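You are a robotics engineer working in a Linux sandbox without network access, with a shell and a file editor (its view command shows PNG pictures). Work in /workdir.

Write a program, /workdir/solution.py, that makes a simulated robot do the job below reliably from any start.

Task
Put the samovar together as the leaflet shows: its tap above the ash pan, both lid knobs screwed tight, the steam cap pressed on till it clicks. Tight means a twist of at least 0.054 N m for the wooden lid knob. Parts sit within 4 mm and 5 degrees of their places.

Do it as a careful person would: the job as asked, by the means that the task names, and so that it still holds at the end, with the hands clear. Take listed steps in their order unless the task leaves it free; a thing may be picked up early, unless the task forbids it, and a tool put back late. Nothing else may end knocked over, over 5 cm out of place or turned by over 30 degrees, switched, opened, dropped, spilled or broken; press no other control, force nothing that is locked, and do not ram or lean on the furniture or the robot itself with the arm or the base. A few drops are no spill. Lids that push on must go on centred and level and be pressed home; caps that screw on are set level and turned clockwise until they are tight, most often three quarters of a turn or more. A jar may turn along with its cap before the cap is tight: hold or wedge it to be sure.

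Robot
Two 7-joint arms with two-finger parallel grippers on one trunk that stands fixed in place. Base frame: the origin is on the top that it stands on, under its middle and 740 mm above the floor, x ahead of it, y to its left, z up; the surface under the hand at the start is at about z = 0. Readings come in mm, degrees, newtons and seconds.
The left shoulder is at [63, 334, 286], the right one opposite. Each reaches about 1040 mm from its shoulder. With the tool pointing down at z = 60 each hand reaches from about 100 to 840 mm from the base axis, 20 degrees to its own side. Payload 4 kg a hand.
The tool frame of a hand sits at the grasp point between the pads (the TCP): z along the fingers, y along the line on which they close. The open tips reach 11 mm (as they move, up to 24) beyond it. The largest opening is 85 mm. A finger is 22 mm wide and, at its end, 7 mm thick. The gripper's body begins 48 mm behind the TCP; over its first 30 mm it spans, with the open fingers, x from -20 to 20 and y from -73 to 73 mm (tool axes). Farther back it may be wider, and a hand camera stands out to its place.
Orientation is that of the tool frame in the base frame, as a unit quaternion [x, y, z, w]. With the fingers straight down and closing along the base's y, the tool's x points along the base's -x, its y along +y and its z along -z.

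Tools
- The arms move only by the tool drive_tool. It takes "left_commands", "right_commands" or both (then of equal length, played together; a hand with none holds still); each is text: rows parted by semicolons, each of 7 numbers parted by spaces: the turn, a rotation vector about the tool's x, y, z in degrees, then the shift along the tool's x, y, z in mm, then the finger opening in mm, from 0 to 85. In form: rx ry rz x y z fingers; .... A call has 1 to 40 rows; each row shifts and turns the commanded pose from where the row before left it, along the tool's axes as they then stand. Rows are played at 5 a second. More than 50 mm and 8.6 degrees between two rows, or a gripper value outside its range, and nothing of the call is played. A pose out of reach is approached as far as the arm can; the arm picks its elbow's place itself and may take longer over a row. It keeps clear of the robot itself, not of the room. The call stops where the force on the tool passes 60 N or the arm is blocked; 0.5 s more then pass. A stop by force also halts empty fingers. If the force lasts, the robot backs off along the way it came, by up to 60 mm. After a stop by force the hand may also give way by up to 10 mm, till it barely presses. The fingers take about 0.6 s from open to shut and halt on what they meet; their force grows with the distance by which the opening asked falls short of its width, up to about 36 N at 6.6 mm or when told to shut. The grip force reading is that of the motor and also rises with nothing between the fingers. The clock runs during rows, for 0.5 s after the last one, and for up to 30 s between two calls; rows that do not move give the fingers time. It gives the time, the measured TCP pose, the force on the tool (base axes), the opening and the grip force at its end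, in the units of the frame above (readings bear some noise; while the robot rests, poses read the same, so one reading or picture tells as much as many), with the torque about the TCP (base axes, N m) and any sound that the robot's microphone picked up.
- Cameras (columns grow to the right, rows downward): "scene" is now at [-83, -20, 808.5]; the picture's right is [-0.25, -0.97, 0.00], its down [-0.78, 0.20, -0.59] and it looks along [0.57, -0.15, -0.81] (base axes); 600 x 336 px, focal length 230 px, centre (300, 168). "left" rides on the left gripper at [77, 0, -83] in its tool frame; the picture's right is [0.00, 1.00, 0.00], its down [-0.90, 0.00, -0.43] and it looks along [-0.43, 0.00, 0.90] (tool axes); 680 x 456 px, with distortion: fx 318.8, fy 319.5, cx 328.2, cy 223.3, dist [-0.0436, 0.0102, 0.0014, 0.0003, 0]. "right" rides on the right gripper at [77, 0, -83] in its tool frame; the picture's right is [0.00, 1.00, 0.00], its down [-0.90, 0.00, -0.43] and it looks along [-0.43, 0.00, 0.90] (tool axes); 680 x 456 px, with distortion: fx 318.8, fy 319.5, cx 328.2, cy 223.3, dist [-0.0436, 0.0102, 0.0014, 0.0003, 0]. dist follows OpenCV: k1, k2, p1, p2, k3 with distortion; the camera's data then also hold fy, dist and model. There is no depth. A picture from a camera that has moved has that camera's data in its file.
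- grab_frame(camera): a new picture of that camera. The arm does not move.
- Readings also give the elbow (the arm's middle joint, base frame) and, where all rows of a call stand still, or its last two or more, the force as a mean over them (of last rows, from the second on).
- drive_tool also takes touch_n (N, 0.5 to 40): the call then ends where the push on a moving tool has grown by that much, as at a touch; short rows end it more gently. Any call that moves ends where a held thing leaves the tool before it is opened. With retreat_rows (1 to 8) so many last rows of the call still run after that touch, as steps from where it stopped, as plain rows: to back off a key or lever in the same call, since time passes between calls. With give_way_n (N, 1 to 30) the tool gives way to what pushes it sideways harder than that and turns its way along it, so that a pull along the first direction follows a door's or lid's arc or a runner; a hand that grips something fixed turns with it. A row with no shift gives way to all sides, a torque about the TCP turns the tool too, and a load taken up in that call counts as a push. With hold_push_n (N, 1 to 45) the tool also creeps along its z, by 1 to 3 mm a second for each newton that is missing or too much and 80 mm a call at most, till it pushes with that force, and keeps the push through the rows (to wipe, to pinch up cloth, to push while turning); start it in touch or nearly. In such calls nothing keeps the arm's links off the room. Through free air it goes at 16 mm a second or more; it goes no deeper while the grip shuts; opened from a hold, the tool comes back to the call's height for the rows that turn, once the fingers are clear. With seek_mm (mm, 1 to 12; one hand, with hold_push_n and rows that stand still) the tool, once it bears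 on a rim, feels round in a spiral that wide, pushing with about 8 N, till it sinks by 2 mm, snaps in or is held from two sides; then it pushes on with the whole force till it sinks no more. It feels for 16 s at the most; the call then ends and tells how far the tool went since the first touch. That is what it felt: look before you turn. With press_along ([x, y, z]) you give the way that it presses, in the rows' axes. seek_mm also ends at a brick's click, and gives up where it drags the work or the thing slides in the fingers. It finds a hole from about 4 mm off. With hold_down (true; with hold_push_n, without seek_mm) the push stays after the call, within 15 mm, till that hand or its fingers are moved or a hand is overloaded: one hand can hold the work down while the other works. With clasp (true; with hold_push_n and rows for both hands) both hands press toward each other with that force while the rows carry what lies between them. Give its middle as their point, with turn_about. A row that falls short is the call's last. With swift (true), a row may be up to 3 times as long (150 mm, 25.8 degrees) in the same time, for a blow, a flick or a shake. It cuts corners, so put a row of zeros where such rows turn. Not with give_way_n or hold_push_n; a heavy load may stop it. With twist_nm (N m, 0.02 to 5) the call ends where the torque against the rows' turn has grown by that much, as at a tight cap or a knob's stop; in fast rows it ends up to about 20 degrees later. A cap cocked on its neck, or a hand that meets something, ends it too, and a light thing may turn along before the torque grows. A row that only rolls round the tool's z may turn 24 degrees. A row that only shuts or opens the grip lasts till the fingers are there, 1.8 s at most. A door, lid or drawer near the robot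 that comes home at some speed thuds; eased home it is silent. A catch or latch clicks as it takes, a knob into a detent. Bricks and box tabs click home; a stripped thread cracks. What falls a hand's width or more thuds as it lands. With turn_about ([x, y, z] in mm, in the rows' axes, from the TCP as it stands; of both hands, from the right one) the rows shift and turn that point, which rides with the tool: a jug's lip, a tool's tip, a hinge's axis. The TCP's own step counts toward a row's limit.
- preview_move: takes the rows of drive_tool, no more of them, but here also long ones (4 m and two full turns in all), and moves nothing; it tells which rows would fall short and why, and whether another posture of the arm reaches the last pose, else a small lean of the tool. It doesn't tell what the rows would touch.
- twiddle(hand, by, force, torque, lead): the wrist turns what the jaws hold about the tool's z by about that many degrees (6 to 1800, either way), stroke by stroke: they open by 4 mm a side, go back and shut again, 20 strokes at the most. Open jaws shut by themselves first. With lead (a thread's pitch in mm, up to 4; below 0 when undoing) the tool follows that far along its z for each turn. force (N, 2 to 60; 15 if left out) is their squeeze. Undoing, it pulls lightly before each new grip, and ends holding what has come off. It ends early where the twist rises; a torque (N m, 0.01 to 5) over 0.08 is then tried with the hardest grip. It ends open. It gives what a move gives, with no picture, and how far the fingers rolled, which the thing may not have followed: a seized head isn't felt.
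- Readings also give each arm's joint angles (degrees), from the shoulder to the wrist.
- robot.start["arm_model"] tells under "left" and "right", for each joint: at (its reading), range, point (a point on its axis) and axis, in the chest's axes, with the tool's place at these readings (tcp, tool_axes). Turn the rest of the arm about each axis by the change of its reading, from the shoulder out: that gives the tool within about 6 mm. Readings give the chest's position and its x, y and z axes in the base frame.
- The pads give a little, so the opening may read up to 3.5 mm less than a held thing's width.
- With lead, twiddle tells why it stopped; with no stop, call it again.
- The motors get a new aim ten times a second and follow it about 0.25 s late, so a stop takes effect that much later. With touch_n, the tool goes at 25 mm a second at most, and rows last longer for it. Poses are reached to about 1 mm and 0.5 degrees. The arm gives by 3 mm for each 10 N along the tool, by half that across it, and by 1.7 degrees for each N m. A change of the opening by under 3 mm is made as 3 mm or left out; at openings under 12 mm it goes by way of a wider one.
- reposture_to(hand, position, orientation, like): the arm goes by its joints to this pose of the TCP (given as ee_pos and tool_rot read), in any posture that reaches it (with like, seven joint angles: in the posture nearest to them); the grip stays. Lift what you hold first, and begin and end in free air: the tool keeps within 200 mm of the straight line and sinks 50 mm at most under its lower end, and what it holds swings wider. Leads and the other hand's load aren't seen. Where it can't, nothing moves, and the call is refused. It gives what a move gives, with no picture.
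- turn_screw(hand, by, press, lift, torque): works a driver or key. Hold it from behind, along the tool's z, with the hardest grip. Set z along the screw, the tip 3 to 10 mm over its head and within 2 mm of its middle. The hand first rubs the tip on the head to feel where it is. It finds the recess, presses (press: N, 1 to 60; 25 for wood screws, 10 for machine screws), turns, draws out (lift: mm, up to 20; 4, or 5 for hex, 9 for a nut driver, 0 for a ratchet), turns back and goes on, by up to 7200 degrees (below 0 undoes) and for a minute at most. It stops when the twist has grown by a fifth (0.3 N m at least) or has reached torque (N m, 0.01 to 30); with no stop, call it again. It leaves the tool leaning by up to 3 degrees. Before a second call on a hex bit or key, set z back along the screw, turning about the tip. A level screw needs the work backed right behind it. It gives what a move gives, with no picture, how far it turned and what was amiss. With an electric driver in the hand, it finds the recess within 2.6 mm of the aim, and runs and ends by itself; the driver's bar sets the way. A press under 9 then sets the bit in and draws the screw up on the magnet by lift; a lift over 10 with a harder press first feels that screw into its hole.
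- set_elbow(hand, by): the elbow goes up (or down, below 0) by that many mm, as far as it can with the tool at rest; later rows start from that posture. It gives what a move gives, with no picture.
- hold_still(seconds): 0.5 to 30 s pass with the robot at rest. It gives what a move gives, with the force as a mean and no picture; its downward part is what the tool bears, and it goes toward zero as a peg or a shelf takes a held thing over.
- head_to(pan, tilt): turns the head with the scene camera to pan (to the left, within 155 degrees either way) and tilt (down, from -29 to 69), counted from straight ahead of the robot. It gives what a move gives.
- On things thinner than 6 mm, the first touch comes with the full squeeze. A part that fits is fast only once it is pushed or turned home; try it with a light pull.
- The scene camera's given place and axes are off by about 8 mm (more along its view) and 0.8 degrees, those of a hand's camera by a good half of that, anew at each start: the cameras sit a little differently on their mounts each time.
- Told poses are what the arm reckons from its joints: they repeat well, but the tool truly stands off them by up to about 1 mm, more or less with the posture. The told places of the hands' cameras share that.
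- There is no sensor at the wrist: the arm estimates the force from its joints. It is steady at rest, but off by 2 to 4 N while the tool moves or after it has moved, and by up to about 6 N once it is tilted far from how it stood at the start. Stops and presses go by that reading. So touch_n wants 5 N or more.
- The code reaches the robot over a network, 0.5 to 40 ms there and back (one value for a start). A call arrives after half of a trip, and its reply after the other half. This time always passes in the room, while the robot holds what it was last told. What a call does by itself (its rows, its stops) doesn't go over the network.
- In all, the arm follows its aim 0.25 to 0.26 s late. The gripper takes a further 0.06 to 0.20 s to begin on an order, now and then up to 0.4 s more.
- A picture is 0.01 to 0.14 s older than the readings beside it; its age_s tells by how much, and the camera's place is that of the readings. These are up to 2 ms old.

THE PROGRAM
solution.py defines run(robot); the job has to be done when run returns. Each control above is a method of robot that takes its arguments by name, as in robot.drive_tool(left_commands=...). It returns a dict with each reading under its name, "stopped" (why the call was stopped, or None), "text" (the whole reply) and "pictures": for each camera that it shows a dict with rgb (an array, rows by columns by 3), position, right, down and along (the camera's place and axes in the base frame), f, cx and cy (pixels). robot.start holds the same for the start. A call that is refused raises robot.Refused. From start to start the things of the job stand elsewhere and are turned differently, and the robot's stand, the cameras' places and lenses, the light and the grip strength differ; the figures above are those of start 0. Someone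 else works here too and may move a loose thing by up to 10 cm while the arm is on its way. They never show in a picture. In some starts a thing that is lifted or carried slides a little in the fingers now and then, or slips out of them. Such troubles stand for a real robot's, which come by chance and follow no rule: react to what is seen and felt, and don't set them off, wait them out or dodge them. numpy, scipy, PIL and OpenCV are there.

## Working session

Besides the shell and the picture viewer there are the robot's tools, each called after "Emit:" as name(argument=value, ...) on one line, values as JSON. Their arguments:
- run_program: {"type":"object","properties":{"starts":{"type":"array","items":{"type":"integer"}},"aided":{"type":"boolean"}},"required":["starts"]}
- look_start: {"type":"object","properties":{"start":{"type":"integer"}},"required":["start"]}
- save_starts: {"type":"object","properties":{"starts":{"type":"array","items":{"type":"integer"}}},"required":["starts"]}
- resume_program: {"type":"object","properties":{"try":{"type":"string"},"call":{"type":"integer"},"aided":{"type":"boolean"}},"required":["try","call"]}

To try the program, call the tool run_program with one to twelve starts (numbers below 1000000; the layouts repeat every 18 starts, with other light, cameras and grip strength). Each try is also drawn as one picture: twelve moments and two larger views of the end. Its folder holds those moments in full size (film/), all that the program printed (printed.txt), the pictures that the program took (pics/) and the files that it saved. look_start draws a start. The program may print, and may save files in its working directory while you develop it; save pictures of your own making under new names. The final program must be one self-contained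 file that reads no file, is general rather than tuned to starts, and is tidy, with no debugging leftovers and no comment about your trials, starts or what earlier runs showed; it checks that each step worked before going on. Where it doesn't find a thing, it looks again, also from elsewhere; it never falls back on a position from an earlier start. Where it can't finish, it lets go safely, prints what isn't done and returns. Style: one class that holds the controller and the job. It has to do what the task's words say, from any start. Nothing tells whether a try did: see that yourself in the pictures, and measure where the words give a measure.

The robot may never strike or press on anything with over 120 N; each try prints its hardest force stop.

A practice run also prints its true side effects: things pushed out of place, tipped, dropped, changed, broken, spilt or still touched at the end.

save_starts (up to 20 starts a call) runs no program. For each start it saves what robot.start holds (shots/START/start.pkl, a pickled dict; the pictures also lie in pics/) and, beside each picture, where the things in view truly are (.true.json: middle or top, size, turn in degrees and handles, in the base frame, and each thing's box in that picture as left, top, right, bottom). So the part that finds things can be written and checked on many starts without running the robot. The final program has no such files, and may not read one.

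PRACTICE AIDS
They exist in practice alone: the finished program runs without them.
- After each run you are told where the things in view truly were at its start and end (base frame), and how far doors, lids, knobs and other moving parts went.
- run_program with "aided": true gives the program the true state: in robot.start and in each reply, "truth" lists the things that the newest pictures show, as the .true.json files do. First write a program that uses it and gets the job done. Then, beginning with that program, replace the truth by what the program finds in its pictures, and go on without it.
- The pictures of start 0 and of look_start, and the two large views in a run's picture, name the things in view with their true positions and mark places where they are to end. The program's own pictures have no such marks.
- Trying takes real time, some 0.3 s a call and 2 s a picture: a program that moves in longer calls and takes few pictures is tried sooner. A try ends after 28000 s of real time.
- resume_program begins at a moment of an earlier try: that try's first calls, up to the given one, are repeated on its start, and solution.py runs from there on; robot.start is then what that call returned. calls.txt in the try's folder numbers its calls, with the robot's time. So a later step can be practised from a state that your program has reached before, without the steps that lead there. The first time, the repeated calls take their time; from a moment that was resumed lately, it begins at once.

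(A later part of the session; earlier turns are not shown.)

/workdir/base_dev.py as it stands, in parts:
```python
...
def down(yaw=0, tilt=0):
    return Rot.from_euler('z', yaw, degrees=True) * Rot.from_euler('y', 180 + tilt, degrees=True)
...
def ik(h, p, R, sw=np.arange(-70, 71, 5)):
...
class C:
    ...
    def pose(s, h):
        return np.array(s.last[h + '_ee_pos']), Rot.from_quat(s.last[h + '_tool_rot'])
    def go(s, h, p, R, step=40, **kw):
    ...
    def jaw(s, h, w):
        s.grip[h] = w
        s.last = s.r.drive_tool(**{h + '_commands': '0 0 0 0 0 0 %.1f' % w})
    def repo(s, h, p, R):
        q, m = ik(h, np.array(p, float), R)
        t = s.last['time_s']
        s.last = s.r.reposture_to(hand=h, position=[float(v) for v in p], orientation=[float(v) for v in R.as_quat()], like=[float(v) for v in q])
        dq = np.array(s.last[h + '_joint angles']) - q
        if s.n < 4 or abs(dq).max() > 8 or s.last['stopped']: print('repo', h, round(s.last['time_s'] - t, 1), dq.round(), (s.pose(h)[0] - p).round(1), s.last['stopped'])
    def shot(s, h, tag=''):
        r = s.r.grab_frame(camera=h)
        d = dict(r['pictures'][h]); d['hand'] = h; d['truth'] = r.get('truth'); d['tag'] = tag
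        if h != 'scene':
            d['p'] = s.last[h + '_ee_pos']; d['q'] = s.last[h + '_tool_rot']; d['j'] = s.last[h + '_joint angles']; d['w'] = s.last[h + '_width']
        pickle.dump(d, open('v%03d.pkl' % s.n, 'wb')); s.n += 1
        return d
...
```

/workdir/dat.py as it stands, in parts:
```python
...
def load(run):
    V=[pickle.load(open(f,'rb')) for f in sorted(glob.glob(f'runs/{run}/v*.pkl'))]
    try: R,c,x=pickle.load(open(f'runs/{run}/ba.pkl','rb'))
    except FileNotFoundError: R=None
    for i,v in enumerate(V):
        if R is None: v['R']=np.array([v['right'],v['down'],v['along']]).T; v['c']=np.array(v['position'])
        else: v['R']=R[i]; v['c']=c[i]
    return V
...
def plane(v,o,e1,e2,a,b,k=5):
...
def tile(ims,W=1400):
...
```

View /workdir/pics/a.png

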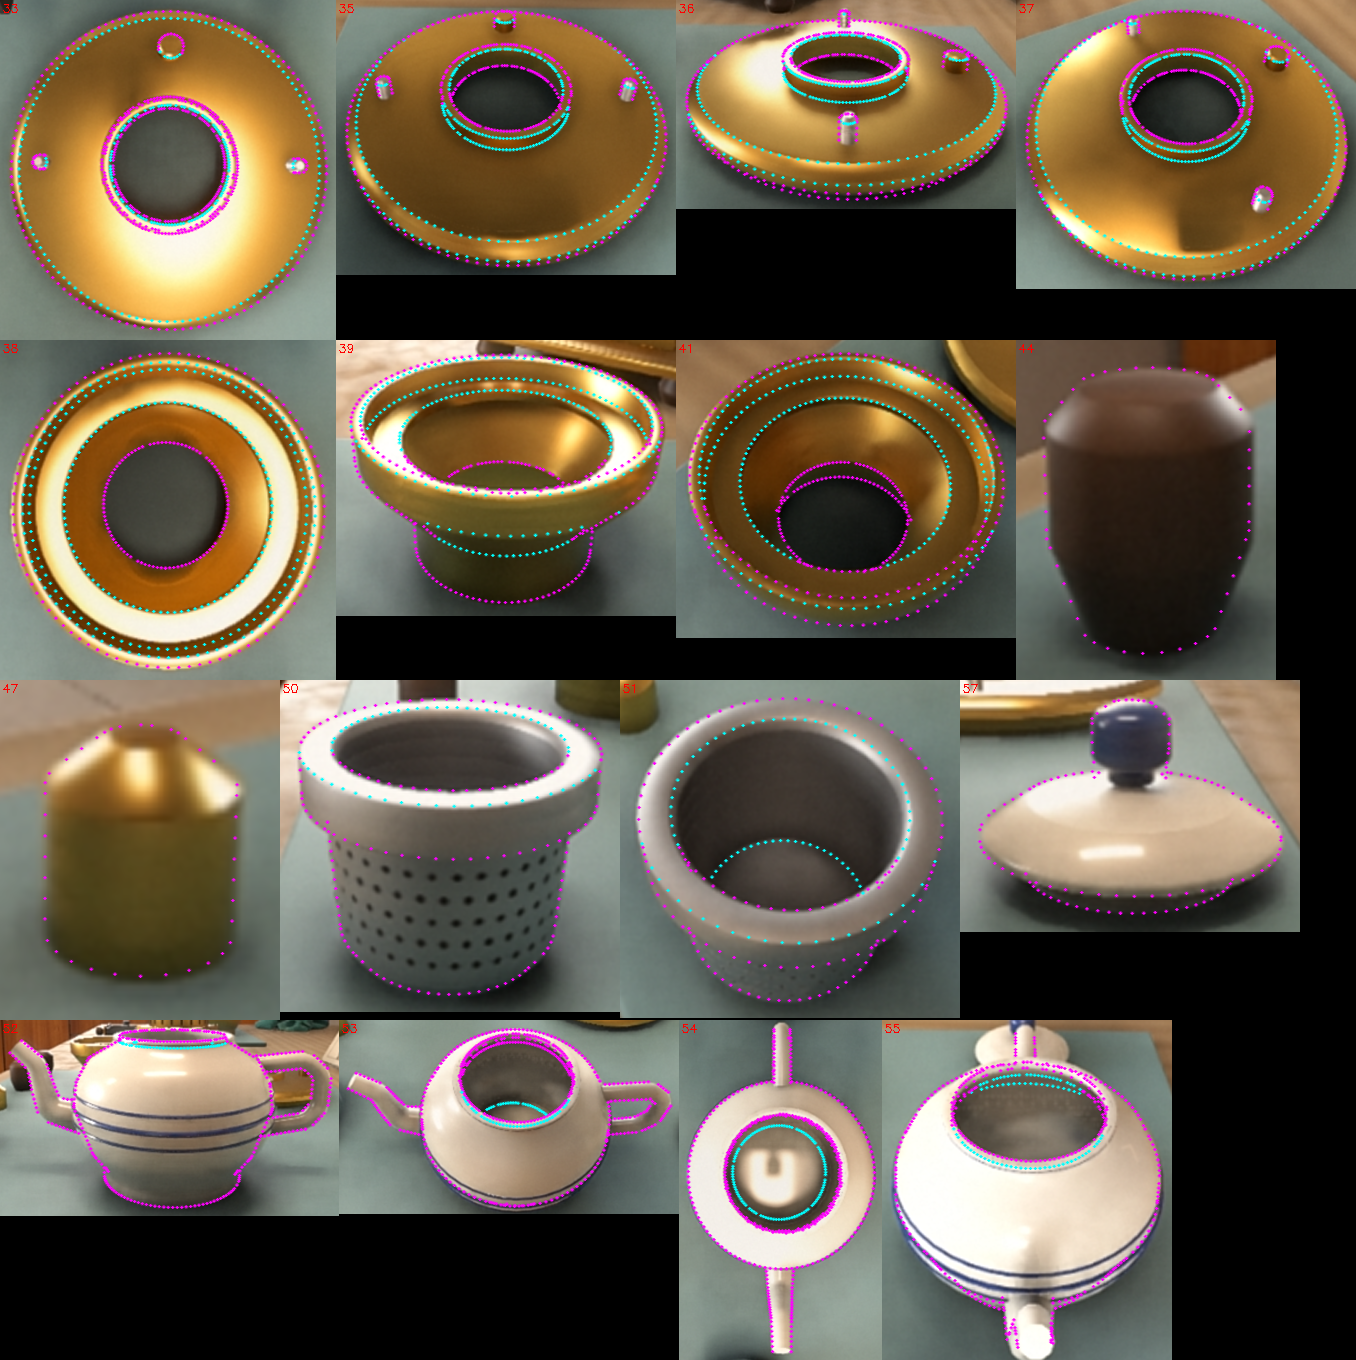

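```bash
cd /workdir; cat base_dev.py > solution.py; cat >> solution.py <<'EOF'
def run(robot):
    c = C(robot); c.n = 0
    c.shot('scene')
    for h, s in (('left', 1), ('right', -1)):
        p, R = c.pose(h)
        if p[2] < 330: c.go(h, [p[0], p[1], 335], R)
        c.repo(h, [420, s * 400, 340], down(180))
    for h, s in (('left', 1), ('right', -1)):
        for x, y, yaw in ((600, 230, 180), (420, 260, 180), (330, 60, 180 - 80 * s), (520, 60, 180 - 80 * s), (420, 430, 180 + 70 * s)):
            try:
                c.repo(h, [x, s * y, 335], down(yaw, 0)); c.shot(h, 'survey')
            except Exception as e: print(h, x, y, repr(e)[:150])
    if abs(robot.start['left_ee_pos'][0] - 460.6) < .05:
        c.repo('right', [480, -120, 250], down(180))
        for w in (85, 45, 5):
            c.jaw('right', w)
            for yaw in (180, 90):
                c.repo('right', [480, -120, 300], down(yaw))
                c.repo('left', [480, 0, 345], down(270, -64)); d = c.shot('left', str((w, yaw, c.last['right_ee_pos'], c.last['right_tool_rot'])))
EOF
python3 - <<'EOF'
s=open('/workdir/solution.py').read().replace("if s.n < 4 or abs(dq)","if abs(dq)")
open('/workdir/solution.py','w').write(s)
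exec(s)
for h,s in (('left',1),('right',-1)):
    for x, y, yaw in ((600, 230, 180), (420, 260, 180), (330, 60, 180 - 80 * s), (520, 60, 180 - 80 * s), (420, 430, 180 + 70 * s)):
        q,m=ik(h,np.array([x,s*y,335.]),down(yaw)); print(q.round(),m)
print(ik('left',np.array([480,0,345.]),down(270,-64)))
EOF
```

```text
[ 10.  34.   0.  54.   0.  92. -10.] 25.253105938698468
[ 11.   8.  -0.  93.   0.  79. -11.] 37.652404671153306
[45. 10.  0. 90.  0. 80. 35.] 37.2266223869496
[30. 31.  0. 59.  0. 90. 50.] 27.114735113347137
[-16.   9.   0.  92.   0.  80. -54.] 37.46994995075465
[ 10.  34.   0.  54.   0.  92. -10.] 25.253105938698468
[ 11.   8.  -0.  93.   0.  79. -11.] 37.652404671153306
[45. 10.  0. 90.  0. 80. 35.] 37.2266223869496
[30. 31.  0. 59.  0. 90. 50.] 27.114735113347137
[-16.   9.   0.  92.   0.  80. -54.] 37.46994995075465
(array([ 7.03409650e+00,  2.41328377e+01, -2.84217094e-14,  1.02852461e+02,
       -7.23427624e+01,  6.94118310e+01, -5.78723324e+01]), np.float64(42.14753881459143))
```

Emit:
run_program(starts=[0,5,6,8,10,16,23,11,2,41,21,35], aided=true)

```text
start 0: the program ran to its end; ended at 90 s after 46 calls; force stops 0; side effects: none; picture: runs/008_start0/film.png
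truly, at the start (base frame, mm): samovar foot middle [506.0, -165.0, 42.0], turned 58.0 degrees; fire grate middle [609.0, -456.0, 22.0], turned 89.0 degrees; samovar boiler middle [449.0, -428.0, 71.0], turned 89.0 degrees; flue pipe middle [388.0, -564.0, 83.0], turned 89.0 degrees; boiler lid middle [445.0, 39.0, 19.0], turned 90.0 degrees; teapot crown middle [575.0, 13.0, 29.0], turned 90.0 degrees; porcelain teapot middle [521.0, 193.0, 41.0], turned 180.0 degrees; tea strainer middle [646.0, 172.0, 29.0], turned 90.0 degrees; teapot lid middle [400.0, 194.0, 23.0], turned 90.0 degrees; ash pan middle [610.0, -351.0, 21.0], turned 89.0 degrees; tap plug middle [485.0, -569.0, 35.0], turned 89.0 degrees; wooden lid knob middle [650.0, -13.0, 21.0], turned 90.0 degrees; wooden lid knob middle [650.0, 42.0, 21.0], turned 90.0 degrees; steam cap middle [651.0, 97.0, 17.0], turned 90.0 degrees; boiler board middle [501.0, -454.0, 11.0], turned 89.0 degrees; samovar leaflet middle [206.0, 71.0, 133.0], turned 93.0 degrees
truly, at the end (base frame, mm): samovar foot middle [506.0, -165.0, 42.0], turned 58.0 degrees; fire grate middle [609.0, -456.0, 22.0], turned 89.0 degrees; samovar boiler middle [449.0, -428.0, 71.0], turned 89.0 degrees; flue pipe middle [388.0, -564.0, 83.0], turned 89.0 degrees; boiler lid middle [445.0, 39.0, 19.0], turned 90.0 degrees; teapot crown middle [575.0, 13.0, 29.0], turned 90.0 degrees; porcelain teapot middle [521.0, 193.0, 41.0], turned 180.0 degrees; tea strainer middle [646.0, 172.0, 29.0], turned 90.0 degrees; teapot lid middle [400.0, 194.0, 23.0], turned 90.0 degrees; ash pan middle [610.0, -351.0, 21.0], turned 89.0 degrees; wooden lid knob middle [650.0, -13.0, 21.0], turned 90.0 degrees; wooden lid knob middle [650.0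, 42.0, 21.0], turned 90.0 degrees; steam cap middle [651.0, 97.0, 17.0], turned 90.0 degrees; teapot board middle [526.0, 113.0, 4.0], turned 90.0 degrees; samovar leaflet middle [206.0, 71.0, 133.0], turned 93.0 degrees; boiler board middle [501.0, -454.0, 11.0], turned 89.0 degrees

start 5: the program ran to its end; ended at 47 s after 24 calls; force stops 0; side effects: none; picture: runs/008_start5/film.png
truly, at the start (base frame, mm): samovar foot middle [378.0, 84.0, 42.0], turned 56.0 degrees; fire grate middle [268.0, -197.0, 22.0], turned 46.0 degrees; samovar boiler middle [171.0, -66.0, 71.0], turned 46.0 degrees; flue pipe middle [33.0, -122.0, 83.0], turned 46.0 degrees; boiler lid middle [469.0, 257.0, 19.0], turned 52.0 degrees; teapot crown middle [556.0, 157.0, 29.0], turned 52.0 degrees; porcelain teapot middle [624.0, 333.0, 41.0], turned 142.0 degrees; tea strainer middle [710.0, 239.0, 29.0], turned 52.0 degrees; teapot lid middle [529.0, 407.0, 23.0], turned 52.0 degrees; ash pan middle [341.0, -121.0, 21.0], turned 46.0 degrees; tap plug middle [100.0, -192.0, 35.0], turned 46.0 degrees; wooden lid knob middle [599.0, 91.0, 21.0], turned 52.0 degrees; wooden lid knob middle [634.0, 134.0, 21.0], turned 52.0 degrees; steam cap middle [668.0, 177.0, 17.0], turned 52.0 degrees; samovar leaflet middle [374.0, 519.0, 133.0], turned 43.0 degrees; teapot board middle [579.0, 267.0, 4.0], turned 52.0 degrees
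truly, at the end (base frame, mm): samovar foot middle [378.0, 84.0, 42.0], turned 56.0 degrees; fire grate middle [268.0, -197.0, 22.0], turned 46.0 degrees; samovar boiler middle [171.0, -66.0, 71.0], turned 46.0 degrees; flue pipe middle [33.0, -122.0, 83.0], turned 46.0 degrees; boiler lid middle [469.0, 257.0, 19.0], turned 52.0 degrees; teapot crown middle [556.0, 157.0, 29.0], turned 52.0 degrees; porcelain teapot middle [624.0, 333.0, 41.0], turned 142.0 degrees; tea strainer middle [710.0, 239.0, 29.0], turned 52.0 degrees; teapot lid middle [529.0, 407.0, 23.0], turned 52.0 degrees; ash pan middle [341.0, -121.0, 21.0], turned 46.0 degrees; tap plug middle [100.0, -192.0, 35.0], turned 46.0 degrees; wooden lid knob middle [599.0, 91.0, 21.0], turned 52.0 degrees; wooden lid knob middle [634.0, 134.0, 21.0], turned 52.0 degrees; steam cap middle [668.0, 177.0, 17.0], turned 52.0 degrees; samovar leaflet middle [374.0, 519.0, 133.0], turned 43.0 degrees; teapot board middle [579.0, 267.0, 4.0], turned 52.0 degrees

start 6: the program ran to its end; ended at 47 s after 24 calls; force stops 0; side effects: none; picture: runs/008_start6/film.png
truly, at the start (base frame, mm): samovar foot middle [474.0, -153.0, 42.0], turned 97.0 degrees; fire grate middle [611.0, -449.0, 22.0], turned 91.0 degrees; samovar boiler middle [450.0, -426.0, 71.0], turned 91.0 degrees; flue pipe middle [392.0, -564.0, 83.0], turned 91.0 degrees; boiler lid middle [443.0, 37.0, 19.0], turned 88.0 degrees; teapot crown middle [572.0, 6.0, 29.0], turned 88.0 degrees; porcelain teapot middle [524.0, 188.0, 41.0], turned 178.0 degrees; tea strainer middle [648.0, 163.0, 29.0], turned 88.0 degrees; teapot lid middle [403.0, 193.0, 23.0], turned 88.0 degrees; ash pan middle [608.0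, -344.0, 21.0], turned 91.0 degrees; tap plug middle [489.0, -566.0, 35.0], turned 91.0 degrees; wooden lid knob middle [646.0, -22.0, 21.0], turned 88.0 degrees; wooden lid knob middle [648.0, 33.0, 21.0], turned 88.0 degrees; steam cap middle [650.0, 88.0, 17.0], turned 88.0 degrees; boiler board middle [503.0, -450.0, 11.0], turned 91.0 degrees; samovar leaflet middle [237.0, 56.0, 133.0], turned 87.0 degrees
truly, at the end (base frame, mm): samovar foot middle [474.0, -153.0, 42.0], turned 97.0 degrees; fire grate middle [611.0, -449.0, 22.0], turned 91.0 degrees; samovar boiler middle [450.0, -426.0, 71.0], turned 91.0 degrees; flue pipe middle [392.0, -564.0, 83.0], turned 91.0 degrees; boiler lid middle [443.0, 37.0, 19.0], turned 88.0 degrees; teapot crown middle [572.0, 6.0, 29.0], turned 88.0 degrees; porcelain teapot middle [524.0, 188.0, 41.0], turned 178.0 degrees; tea strainer middle [648.0, 163.0, 29.0], turned 88.0 degrees; teapot lid middle [403.0, 193.0, 23.0], turned 88.0 degrees; ash pan middle [608.0, -344.0, 21.0], turned 91.0 degrees; tap plug middle [489.0, -566.0, 35.0], turned 91.0 degrees; wooden lid knob middle [646.0, -22.0, 21.0], turned 88.0 degrees; wooden lid knob middle [648.0, 33.0, 21.0], turned 88.0 degrees; steam cap middle [650.0, 88.0, 17.0], turned 88.0 degrees; boiler board middle [503.0, -450.0, 11.0], turned 91.0 degrees; teal t-shirt middle [184.0, -661.0, 31.0], its own corners (two of the hem, then the upper outer ends) [[150.0, -633.0, 2.0], [208.0, -644.0, 1.0], [270.0, -629.0, 1.0], [136.0, -698.0, 1.0]], the middle of its top edge [241.0, -676.0, 22.0], 20% lying open

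start 8: the program ran to its end; ended at 50 s after 24 calls; force stops 0; side effects: none; picture: runs/008_start8/film.png
truly, at the start (base frame, mm): samovar foot middle [502.0, -192.0, 42.0], turned 99.0 degrees; fire grate middle [618.0, -449.0, 22.0], turned 95.0 degrees; samovar boiler middle [456.0, -438.0, 71.0], turned 95.0 degrees; flue pipe middle [408.0, -579.0, 83.0], turned 95.0 degrees; boiler lid middle [435.0, 15.0, 19.0], turned 90.0 degrees; teapot crown middle [565.0, -10.0, 29.0], turned 90.0 degrees; porcelain teapot middle [510.0, 170.0, 41.0], turned 180.0 degrees; tea strainer middle [635.0, 150.0, 29.0], turned 90.0 degrees; teapot lid middle [389.0, 170.0, 23.0], turned 90.0 degrees; ash pan middle [608.0, -345.0, 21.0], turned 95.0 degrees; tap plug middle [505.0, -574.0, 35.0], turned 95.0 degrees; wooden lid knob middle [640.0, -35.0, 21.0], turned 90.0 degrees; wooden lid knob middle [640.0, 20.0, 21.0], turned 90.0 degrees; steam cap middle [640.0, 75.0, 17.0], turned 90.0 degrees; boiler board middle [511.0, -458.0, 11.0], turned 95.0 degrees; samovar leaflet middle [227.0, 79.0, 133.0], turned 86.0 degrees
truly, at the end (base frame, mm): samovar foot middle [502.0, -192.0, 42.0], turned 99.0 degrees; fire grate middle [618.0, -449.0, 22.0], turned 95.0 degrees; samovar boiler middle [456.0, -438.0, 71.0], turned 95.0 degrees; flue pipe middle [408.0, -579.0, 83.0], turned 95.0 degrees; boiler lid middle [435.0, 15.0, 19.0], turned 90.0 degrees; teapot crown middle [565.0, -10.0, 29.0], turned 90.0 degrees; porcelain teapot middle [510.0, 170.0, 41.0], turned 180.0 degrees; tea strainer middle [635.0, 150.0, 29.0], turned 90.0 degrees; teapot lid middle [389.0, 170.0, 23.0], turned 90.0 degrees; ash pan middle [608.0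, -345.0, 21.0], turned 95.0 degrees; tap plug middle [505.0, -574.0, 35.0], turned 95.0 degrees; wooden lid knob middle [640.0, -35.0, 21.0], turned 90.0 degrees; wooden lid knob middle [640.0, 20.0, 21.0], turned 90.0 degrees; steam cap middle [640.0, 75.0, 17.0], turned 90.0 degrees; boiler board middle [511.0, -458.0, 11.0], turned 95.0 degrees; teal t-shirt middle [184.0, -661.0, 31.0], its own corners (two of the hem, then the upper outer ends) [[150.0, -633.0, 2.0], [208.0, -644.0, 1.0], [270.0, -629.0, 1.0], [136.0, -698.0, 1.0]], the middle of its top edge [241.0, -676.0, 22.0], 20% lying open

start 10: the program ran to its end; ended at 49 s after 24 calls; force stops 0; side effects: none; picture: runs/008_start10/film.png
truly, at the start (base frame, mm): samovar foot middle [484.0, -212.0, 42.0], turned 90.0 degrees; fire grate middle [623.0, -450.0, 22.0], turned 90.0 degrees; samovar boiler middle [462.0, -425.0, 71.0], turned 90.0 degrees; flue pipe middle [403.0, -562.0, 83.0], turned 90.0 degrees; boiler lid middle [435.0, 15.0, 19.0], turned 90.0 degrees; teapot crown middle [565.0, -10.0, 29.0], turned 90.0 degrees; porcelain teapot middle [510.0, 170.0, 41.0], turned -180.0 degrees; tea strainer middle [635.0, 150.0, 29.0], turned 90.0 degrees; teapot lid middle [389.0, 170.0, 23.0], turned 90.0 degrees; ash pan middle [622.0, -345.0, 21.0], turned 90.0 degrees; tap plug middle [500.0, -565.0, 35.0], turned 90.0 degrees; wooden lid knob middle [640.0, -35.0, 21.0], turned 90.0 degrees; wooden lid knob middle [640.0, 20.0, 21.0], turned 90.0 degrees; steam cap middle [640.0, 75.0, 17.0], turned 90.0 degrees; boiler board middle [515.0, -450.0, 11.0], turned 90.0 degrees
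truly, at the end (base frame, mm): samovar foot middle [484.0, -212.0, 42.0], turned 90.0 degrees; fire grate middle [623.0, -450.0, 22.0], turned 90.0 degrees; samovar boiler middle [462.0, -425.0, 71.0], turned 90.0 degrees; flue pipe middle [403.0, -562.0, 83.0], turned 90.0 degrees; boiler lid middle [435.0, 15.0, 19.0], turned 90.0 degrees; teapot crown middle [565.0, -10.0, 29.0], turned 90.0 degrees; porcelain teapot middle [510.0, 170.0, 41.0], turned -180.0 degrees; tea strainer middle [635.0, 150.0, 29.0], turned 90.0 degrees; teapot lid middle [389.0, 170.0, 23.0], turned 90.0 degrees; ash pan middle [622.0, -345.0, 21.0], turned 90.0 degrees; tap plug middle [500.0, -565.0, 35.0], turned 90.0 degrees; wooden lid knob middle [640.0, -35.0, 21.0], turned 90.0 degrees; wooden lid knob middle [640.0, 20.0, 21.0], turned 90.0 degrees; steam cap middle [640.0, 75.0, 17.0], turned 90.0 degrees; boiler board middle [515.0, -450.0, 11.0], turned 90.0 degrees; teal t-shirt middle [184.0, -661.0, 31.0], its own corners (two of the hem, then the upper outer ends) [[150.0, -633.0, 2.0], [208.0, -644.0, 1.0], [270.0, -629.0, 1.0], [136.0, -698.0, 1.0]], the middle of its top edge [241.0, -676.0, 22.0], 20% lying open

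start 16: the program ran to its end; ended at 50 s after 24 calls; force stops 0; side effects: none; picture: runs/008_start16/film.png
truly, at the start (base frame, mm): samovar foot middle [514.0, -176.0, 42.0], turned 109.0 degrees; fire grate middle [618.0, -460.0, 22.0], turned 92.0 degrees; samovar boiler middle [457.0, -439.0, 71.0], turned 92.0 degrees; flue pipe middle [402.0, -578.0, 83.0], turned 92.0 degrees; boiler lid middle [433.0, 20.0, 19.0], turned 89.0 degrees; teapot crown middle [563.0, -8.0, 29.0], turned 89.0 degrees; porcelain teapot middle [512.0, 173.0, 41.0], turned 179.0 degrees; tea strainer middle [636.0, 150.0, 29.0], turned 89.0 degrees; teapot lid middle [391.0, 176.0, 23.0], turned 89.0 degrees; ash pan middle [614.0, -355.0, 21.0], turned 92.0 degrees; tap plug middle [499.0, -578.0, 35.0], turned 92.0 degrees; wooden lid knob middle [637.0, -35.0, 21.0], turned 89.0 degrees; wooden lid knob middle [638.0, 20.0, 21.0], turned 89.0 degrees; steam cap middle [640.0, 75.0, 17.0], turned 89.0 degrees; boiler board middle [511.0, -463.0, 11.0], turned 92.0 degrees; teapot board middle [515.0, 93.0, 4.0], turned 89.0 degrees
truly, at the end (base frame, mm): samovar foot middle [514.0, -176.0, 42.0], turned 109.0 degrees; fire grate middle [618.0, -460.0, 22.0], turned 92.0 degrees; samovar boiler middle [457.0, -439.0, 71.0], turned 92.0 degrees; flue pipe middle [402.0, -578.0, 83.0], turned 92.0 degrees; boiler lid middle [433.0, 20.0, 19.0], turned 89.0 degrees; teapot crown middle [563.0, -8.0, 29.0], turned 89.0 degrees; porcelain teapot middle [512.0, 173.0, 41.0], turned 179.0 degrees; tea strainer middle [636.0, 150.0, 29.0], turned 89.0 degrees; teapot lid middle [391.0, 176.0, 23.0], turned 89.0 degrees; ash pan middle [614.0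, -355.0, 21.0], turned 92.0 degrees; tap plug middle [499.0, -578.0, 35.0], turned 92.0 degrees; wooden lid knob middle [637.0, -35.0, 21.0], turned 89.0 degrees; wooden lid knob middle [638.0, 20.0, 21.0], turned 89.0 degrees; steam cap middle [640.0, 75.0, 17.0], turned 89.0 degrees; boiler board middle [511.0, -463.0, 11.0], turned 92.0 degrees; samovar leaflet middle [238.0, 151.0, 133.0], turned 90.0 degrees

start 23: the program ran to its end; ended at 46 s after 24 calls; force stops 0; side effects: none; picture: runs/008_start23/film.png
truly, at the start (base frame, mm): samovar foot middle [378.0, 84.0, 42.0], turned 56.0 degrees; fire grate middle [268.0, -197.0, 22.0], turned 46.0 degrees; samovar boiler middle [171.0, -66.0, 71.0], turned 46.0 degrees; flue pipe middle [33.0, -122.0, 83.0], turned 46.0 degrees; boiler lid middle [469.0, 257.0, 19.0], turned 52.0 degrees; teapot crown middle [556.0, 157.0, 29.0], turned 52.0 degrees; porcelain teapot middle [624.0, 332.0, 41.0], turned 142.0 degrees; tea strainer middle [710.0, 239.0, 29.0], turned 52.0 degrees; teapot lid middle [529.0, 407.0, 23.0], turned 52.0 degrees; ash pan middle [341.0, -121.0, 21.0], turned 46.0 degrees; tap plug middle [100.0, -192.0, 35.0], turned 46.0 degrees; wooden lid knob middle [599.0, 91.0, 21.0], turned 52.0 degrees; wooden lid knob middle [634.0, 134.0, 21.0], turned 52.0 degrees; steam cap middle [668.0, 177.0, 17.0], turned 52.0 degrees; samovar leaflet middle [374.0, 519.0, 133.0], turned 43.0 degrees; teapot board middle [579.0, 267.0, 4.0], turned 52.0 degrees
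truly, at the end (base frame, mm): samovar foot middle [378.0, 84.0, 42.0], turned 56.0 degrees; fire grate middle [268.0, -197.0, 22.0], turned 46.0 degrees; samovar boiler middle [171.0, -66.0, 71.0], turned 46.0 degrees; flue pipe middle [33.0, -122.0, 83.0], turned 46.0 degrees; boiler lid middle [469.0, 257.0, 19.0], turned 52.0 degrees; teapot crown middle [556.0, 157.0, 29.0], turned 52.0 degrees; porcelain teapot middle [624.0, 332.0, 41.0], turned 142.0 degrees; tea strainer middle [710.0, 239.0, 29.0], turned 52.0 degrees; teapot lid middle [529.0, 407.0, 23.0], turned 52.0 degrees; ash pan middle [341.0, -121.0, 21.0], turned 46.0 degrees; tap plug middle [100.0, -192.0, 35.0], turned 46.0 degrees; wooden lid knob middle [599.0, 91.0, 21.0], turned 52.0 degrees; wooden lid knob middle [634.0, 134.0, 21.0], turned 52.0 degrees; steam cap middle [668.0, 177.0, 17.0], turned 52.0 degrees; samovar leaflet middle [374.0, 519.0, 133.0], turned 43.0 degrees; teapot board middle [579.0, 267.0, 4.0], turned 52.0 degrees

start 11: the program ran to its end; ended at 49 s after 24 calls; force stops 0; side effects: none; picture: runs/008_start11/film.png
truly, at the start (base frame, mm): samovar foot middle [516.0, -187.0, 42.0], turned 87.0 degrees; fire grate middle [613.0, -456.0, 22.0], turned 89.0 degrees; samovar boiler middle [453.0, -430.0, 71.0], turned 89.0 degrees; flue pipe middle [392.0, -566.0, 83.0], turned 89.0 degrees; boiler lid middle [435.0, 15.0, 19.0], turned 90.0 degrees; teapot crown middle [565.0, -10.0, 29.0], turned 90.0 degrees; porcelain teapot middle [510.0, 170.0, 41.0], turned 180.0 degrees; tea strainer middle [635.0, 150.0, 29.0], turned 90.0 degrees; teapot lid middle [389.0, 170.0, 23.0], turned 90.0 degrees; ash pan middle [613.0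, -351.0, 21.0], turned 89.0 degrees; tap plug middle [489.0, -570.0, 35.0], turned 89.0 degrees; wooden lid knob middle [640.0, -35.0, 21.0], turned 90.0 degrees; wooden lid knob middle [640.0, 20.0, 21.0], turned 90.0 degrees; steam cap middle [640.0, 75.0, 17.0], turned 90.0 degrees; boiler board middle [505.0, -455.0, 11.0], turned 89.0 degrees; samovar leaflet middle [227.0, 57.0, 133.0], turned 89.0 degrees
truly, at the end (base frame, mm): samovar foot middle [516.0, -187.0, 42.0], turned 87.0 degrees; fire grate middle [613.0, -456.0, 22.0], turned 89.0 degrees; samovar boiler middle [453.0, -430.0, 71.0], turned 89.0 degrees; flue pipe middle [392.0, -566.0, 83.0], turned 89.0 degrees; boiler lid middle [435.0, 15.0, 19.0], turned 90.0 degrees; teapot crown middle [565.0, -10.0, 29.0], turned 90.0 degrees; porcelain teapot middle [510.0, 170.0, 41.0], turned 180.0 degrees; tea strainer middle [635.0, 150.0, 29.0], turned 90.0 degrees; teapot lid middle [389.0, 170.0, 23.0], turned 90.0 degrees; ash pan middle [613.0, -351.0, 21.0], turned 89.0 degrees; tap plug middle [489.0, -570.0, 35.0], turned 89.0 degrees; wooden lid knob middle [640.0, -35.0, 21.0], turned 90.0 degrees; wooden lid knob middle [640.0, 20.0, 21.0], turned 90.0 degrees; steam cap middle [640.0, 75.0, 17.0], turned 90.0 degrees; boiler board middle [505.0, -455.0, 11.0], turned 89.0 degrees; teal t-shirt middle [184.0, -661.0, 31.0], its own corners (two of the hem, then the upper outer ends) [[150.0, -633.0, 2.0], [208.0, -644.0, 1.0], [270.0, -629.0, 1.0], [136.0, -698.0, 1.0]], the middle of its top edge [241.0, -676.0, 22.0], 20% lying open

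start 2: the program ran to its end; ended at 49 s after 24 calls; force stops 0; side effects: none; picture: runs/008_start2/film.png
truly, at the start (base frame, mm): samovar foot middle [474.0, -212.0, 42.0], turned 100.0 degrees; fire grate middle [614.0, -462.0, 22.0], turned 90.0 degrees; samovar boiler middle [453.0, -437.0, 71.0], turned 90.0 degrees; flue pipe middle [394.0, -575.0, 83.0], turned 90.0 degrees; boiler lid middle [443.0, 16.0, 19.0], turned 90.0 degrees; teapot crown middle [573.0, -9.0, 29.0], turned 90.0 degrees; porcelain teapot middle [519.0, 171.0, 41.0], turned 180.0 degrees; tea strainer middle [643.0, 151.0, 29.0], turned 90.0 degrees; teapot lid middle [397.0, 171.0, 23.0], turned 90.0 degrees; ash pan middle [613.0, -357.0, 21.0], turned 90.0 degrees; tap plug middle [491.0, -577.0, 35.0], turned 90.0 degrees; wooden lid knob middle [648.0, -34.0, 21.0], turned 90.0 degrees; wooden lid knob middle [648.0, 21.0, 21.0], turned 90.0 degrees; steam cap middle [648.0, 76.0, 17.0], turned 90.0 degrees; boiler board middle [506.0, -462.0, 11.0], turned 90.0 degrees; teapot board middle [523.0, 91.0, 4.0], turned 90.0 degrees
truly, at the end (base frame, mm): samovar foot middle [474.0, -212.0, 42.0], turned 100.0 degrees; fire grate middle [614.0, -462.0, 22.0], turned 90.0 degrees; samovar boiler middle [453.0, -437.0, 71.0], turned 90.0 degrees; flue pipe middle [394.0, -575.0, 83.0], turned 90.0 degrees; boiler lid middle [443.0, 16.0, 19.0], turned 90.0 degrees; teapot crown middle [573.0, -9.0, 29.0], turned 90.0 degrees; porcelain teapot middle [519.0, 171.0, 41.0], turned 180.0 degrees; tea strainer middle [643.0, 151.0, 29.0], turned 90.0 degrees; teapot lid middle [397.0, 171.0, 23.0], turned 90.0 degrees; ash pan middle [613.0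, -357.0, 21.0], turned 90.0 degrees; tap plug middle [491.0, -577.0, 35.0], turned 90.0 degrees; wooden lid knob middle [648.0, -34.0, 21.0], turned 90.0 degrees; wooden lid knob middle [648.0, 21.0, 21.0], turned 90.0 degrees; steam cap middle [648.0, 76.0, 17.0], turned 90.0 degrees; boiler board middle [506.0, -462.0, 11.0], turned 90.0 degrees; teal t-shirt middle [184.0, -661.0, 31.0], its own corners (two of the hem, then the upper outer ends) [[150.0, -633.0, 2.0], [208.0, -644.0, 1.0], [270.0, -629.0, 1.0], [136.0, -698.0, 1.0]], the middle of its top edge [241.0, -676.0, 22.0], 20% lying open

start 41: the program ran to its end; ended at 49 s after 24 calls; force stops 0; side effects: none; picture: runs/008_start41/film.png
truly, at the start (base frame, mm): samovar foot middle [378.0, 84.0, 42.0], turned 56.0 degrees; fire grate middle [268.0, -197.0, 22.0], turned 46.0 degrees; samovar boiler middle [171.0, -66.0, 71.0], turned 46.0 degrees; flue pipe middle [33.0, -122.0, 83.0], turned 46.0 degrees; boiler lid middle [469.0, 257.0, 19.0], turned 52.0 degrees; teapot crown middle [556.0, 157.0, 29.0], turned 52.0 degrees; porcelain teapot middle [624.0, 332.0, 41.0], turned 142.0 degrees; tea strainer middle [710.0, 239.0, 29.0], turned 52.0 degrees; teapot lid middle [529.0, 407.0, 23.0], turned 52.0 degrees; ash pan middle [341.0, -121.0, 21.0], turned 46.0 degrees; tap plug middle [100.0, -192.0, 35.0], turned 46.0 degrees; wooden lid knob middle [599.0, 91.0, 21.0], turned 52.0 degrees; wooden lid knob middle [634.0, 134.0, 21.0], turned 52.0 degrees; steam cap middle [668.0, 177.0, 17.0], turned 52.0 degrees; boiler board middle [191.0, -121.0, 11.0], turned 46.0 degrees; samovar leaflet middle [374.0, 519.0, 133.0], turned 43.0 degrees
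truly, at the end (base frame, mm): samovar foot middle [378.0, 84.0, 42.0], turned 56.0 degrees; fire grate middle [268.0, -197.0, 22.0], turned 46.0 degrees; samovar boiler middle [171.0, -66.0, 71.0], turned 46.0 degrees; flue pipe middle [33.0, -122.0, 83.0], turned 46.0 degrees; boiler lid middle [469.0, 257.0, 19.0], turned 52.0 degrees; teapot crown middle [556.0, 157.0, 29.0], turned 52.0 degrees; porcelain teapot middle [624.0, 332.0, 41.0], turned 142.0 degrees; tea strainer middle [710.0, 239.0, 29.0], turned 52.0 degrees; teapot lid middle [529.0, 407.0, 23.0], turned 52.0 degrees; ash pan middle [341.0, -121.0, 21.0], turned 46.0 degrees; tap plug middle [100.0, -192.0, 35.0], turned 46.0 degrees; wooden lid knob middle [599.0, 91.0, 21.0], turned 52.0 degrees; wooden lid knob middle [634.0, 134.0, 21.0], turned 52.0 degrees; steam cap middle [668.0, 177.0, 17.0], turned 52.0 degrees; samovar leaflet middle [374.0, 519.0, 133.0], turned 43.0 degrees; teapot board middle [579.0, 267.0, 4.0], turned 52.0 degrees

start 21: the program ran to its end; ended at 51 s after 25 calls; force stops 0; side effects: none; picture: runs/008_start21/film.png
truly, at the start (base frame, mm): samovar foot middle [511.0, -157.0, 42.0], turned 94.0 degrees; fire grate middle [616.0, -458.0, 22.0], turned 88.0 degrees; samovar boiler middle [456.0, -427.0, 71.0], turned 88.0 degrees; flue pipe middle [392.0, -562.0, 83.0], turned 88.0 degrees; boiler lid middle [435.0, 15.0, 19.0], turned 90.0 degrees; teapot crown middle [565.0, -10.0, 29.0], turned 90.0 degrees; porcelain teapot middle [510.0, 170.0, 41.0], turned 180.0 degrees; tea strainer middle [635.0, 150.0, 29.0], turned 90.0 degrees; teapot lid middle [389.0, 170.0, 23.0], turned 90.0 degrees; ash pan middle [619.0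, -353.0, 21.0], turned 88.0 degrees; tap plug middle [489.0, -568.0, 35.0], turned 88.0 degrees; wooden lid knob middle [640.0, -35.0, 21.0], turned 90.0 degrees; wooden lid knob middle [640.0, 20.0, 21.0], turned 90.0 degrees; steam cap middle [640.0, 75.0, 17.0], turned 90.0 degrees; teapot board middle [515.0, 90.0, 4.0], turned 90.0 degrees; boiler board middle [508.0, -454.0, 11.0], turned 88.0 degrees
truly, at the end (base frame, mm): samovar foot middle [511.0, -157.0, 42.0], turned 94.0 degrees; fire grate middle [616.0, -458.0, 22.0], turned 88.0 degrees; samovar boiler middle [456.0, -427.0, 71.0], turned 88.0 degrees; flue pipe middle [392.0, -562.0, 83.0], turned 88.0 degrees; boiler lid middle [435.0, 15.0, 19.0], turned 90.0 degrees; teapot crown middle [565.0, -10.0, 29.0], turned 90.0 degrees; porcelain teapot middle [510.0, 170.0, 41.0], turned 180.0 degrees; tea strainer middle [635.0, 150.0, 29.0], turned 90.0 degrees; teapot lid middle [389.0, 170.0, 23.0], turned 90.0 degrees; ash pan middle [619.0, -353.0, 21.0], turned 88.0 degrees; tap plug middle [489.0, -568.0, 35.0], turned 88.0 degrees; wooden lid knob middle [640.0, -35.0, 21.0], turned 90.0 degrees; wooden lid knob middle [640.0, 20.0, 21.0], turned 90.0 degrees; steam cap middle [640.0, 75.0, 17.0], turned 90.0 degrees; boiler board middle [508.0, -454.0, 11.0], turned 88.0 degrees; teal t-shirt middle [184.0, -661.0, 31.0], its own corners (two of the hem, then the upper outer ends) [[150.0, -633.0, 2.0], [208.0, -644.0, 1.0], [270.0, -629.0, 1.0], [136.0, -698.0, 1.0]], the middle of its top edge [241.0, -676.0, 22.0], 20% lying open

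start 35: the program ran to its end; ended at 50 s after 25 calls; force stops 0; side effects: none; picture: runs/008_start35/film.png
truly, at the start (base frame, mm): samovar foot middle [499.0, -180.0, 42.0], turned 57.0 degrees; fire grate middle [623.0, -450.0, 22.0], turned 90.0 degrees; samovar boiler middle [462.0, -425.0, 71.0], turned 90.0 degrees; flue pipe middle [403.0, -562.0, 83.0], turned 90.0 degrees; boiler lid middle [427.0, 24.0, 19.0], turned 88.0 degrees; teapot crown middle [556.0, -6.0, 29.0], turned 88.0 degrees; porcelain teapot middle [508.0, 176.0, 41.0], turned 178.0 degrees; tea strainer middle [632.0, 152.0, 29.0], turned 88.0 degrees; teapot lid middle [387.0, 181.0, 23.0], turned 88.0 degrees; ash pan middle [622.0, -345.0, 21.0], turned 90.0 degrees; tap plug middle [500.0, -565.0, 35.0], turned 90.0 degrees; wooden lid knob middle [630.0, -33.0, 21.0], turned 88.0 degrees; wooden lid knob middle [632.0, 22.0, 21.0], turned 88.0 degrees; steam cap middle [635.0, 76.0, 17.0], turned 88.0 degrees; teapot board middle [510.0, 96.0, 4.0], turned 88.0 degrees; boiler board middle [515.0, -450.0, 11.0], turned 90.0 degrees
truly, at the end (base frame, mm): samovar foot middle [499.0, -180.0, 42.0], turned 57.0 degrees; fire grate middle [623.0, -450.0, 22.0], turned 90.0 degrees; samovar boiler middle [462.0, -425.0, 71.0], turned 90.0 degrees; flue pipe middle [403.0, -562.0, 83.0], turned 90.0 degrees; boiler lid middle [427.0, 24.0, 19.0], turned 88.0 degrees; teapot crown middle [556.0, -6.0, 29.0], turned 88.0 degrees; porcelain teapot middle [508.0, 176.0, 41.0], turned 178.0 degrees; tea strainer middle [632.0, 152.0, 29.0], turned 88.0 degrees; teapot lid middle [387.0, 181.0, 23.0], turned 88.0 degrees; ash pan middle [622.0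, -345.0, 21.0], turned 90.0 degrees; tap plug middle [500.0, -565.0, 35.0], turned 90.0 degrees; wooden lid knob middle [630.0, -33.0, 21.0], turned 88.0 degrees; wooden lid knob middle [632.0, 22.0, 21.0], turned 88.0 degrees; steam cap middle [635.0, 76.0, 17.0], turned 88.0 degrees; boiler board middle [515.0, -450.0, 11.0], turned 90.0 degrees; teal t-shirt middle [184.0, -661.0, 31.0], its own corners (two of the hem, then the upper outer ends) [[150.0, -633.0, 2.0], [208.0, -644.0, 1.0], [270.0, -629.0, 1.0], [136.0, -698.0, 1.0]], the middle of its top edge [241.0, -676.0, 22.0], 20% lying open
```

```bash
cd /workdir; python3 -c "
from dat import *
V=load('008_start0'); ims=[]
for v in V[11:]:
    w,yaw,p,q=eval(v['tag']); R=Rot.from_quat(q).as_matrix()
    v['c']=v['c']+v['R']@np.array([5.0,-1.2,4.3]); v['R']=v['R']@Rot.from_rotvec([.11,.45,-.37],degrees=True).as_matrix()
    e=R[:,0] if yaw==180 else R[:,1]
    ims.append(plane(v,p,e,-R[:,2],(-85,115) if yaw==180 else (-80,80),(-30,150),2.6))
cv2.imwrite('pics/a.png',tile([ims[i] for i in (1,3,5,0,4)]))
ims=[v['rgb'][::-1,::-1,::-1] for v in load('008_start5')[1:11]]
cv2.imwrite('pics/b.png',cv2.resize(tile(ims,2100),None,fx=.62,fy=.62,interpolation=cv2.INTER_AREA))
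"
```

```text
(no output)
```

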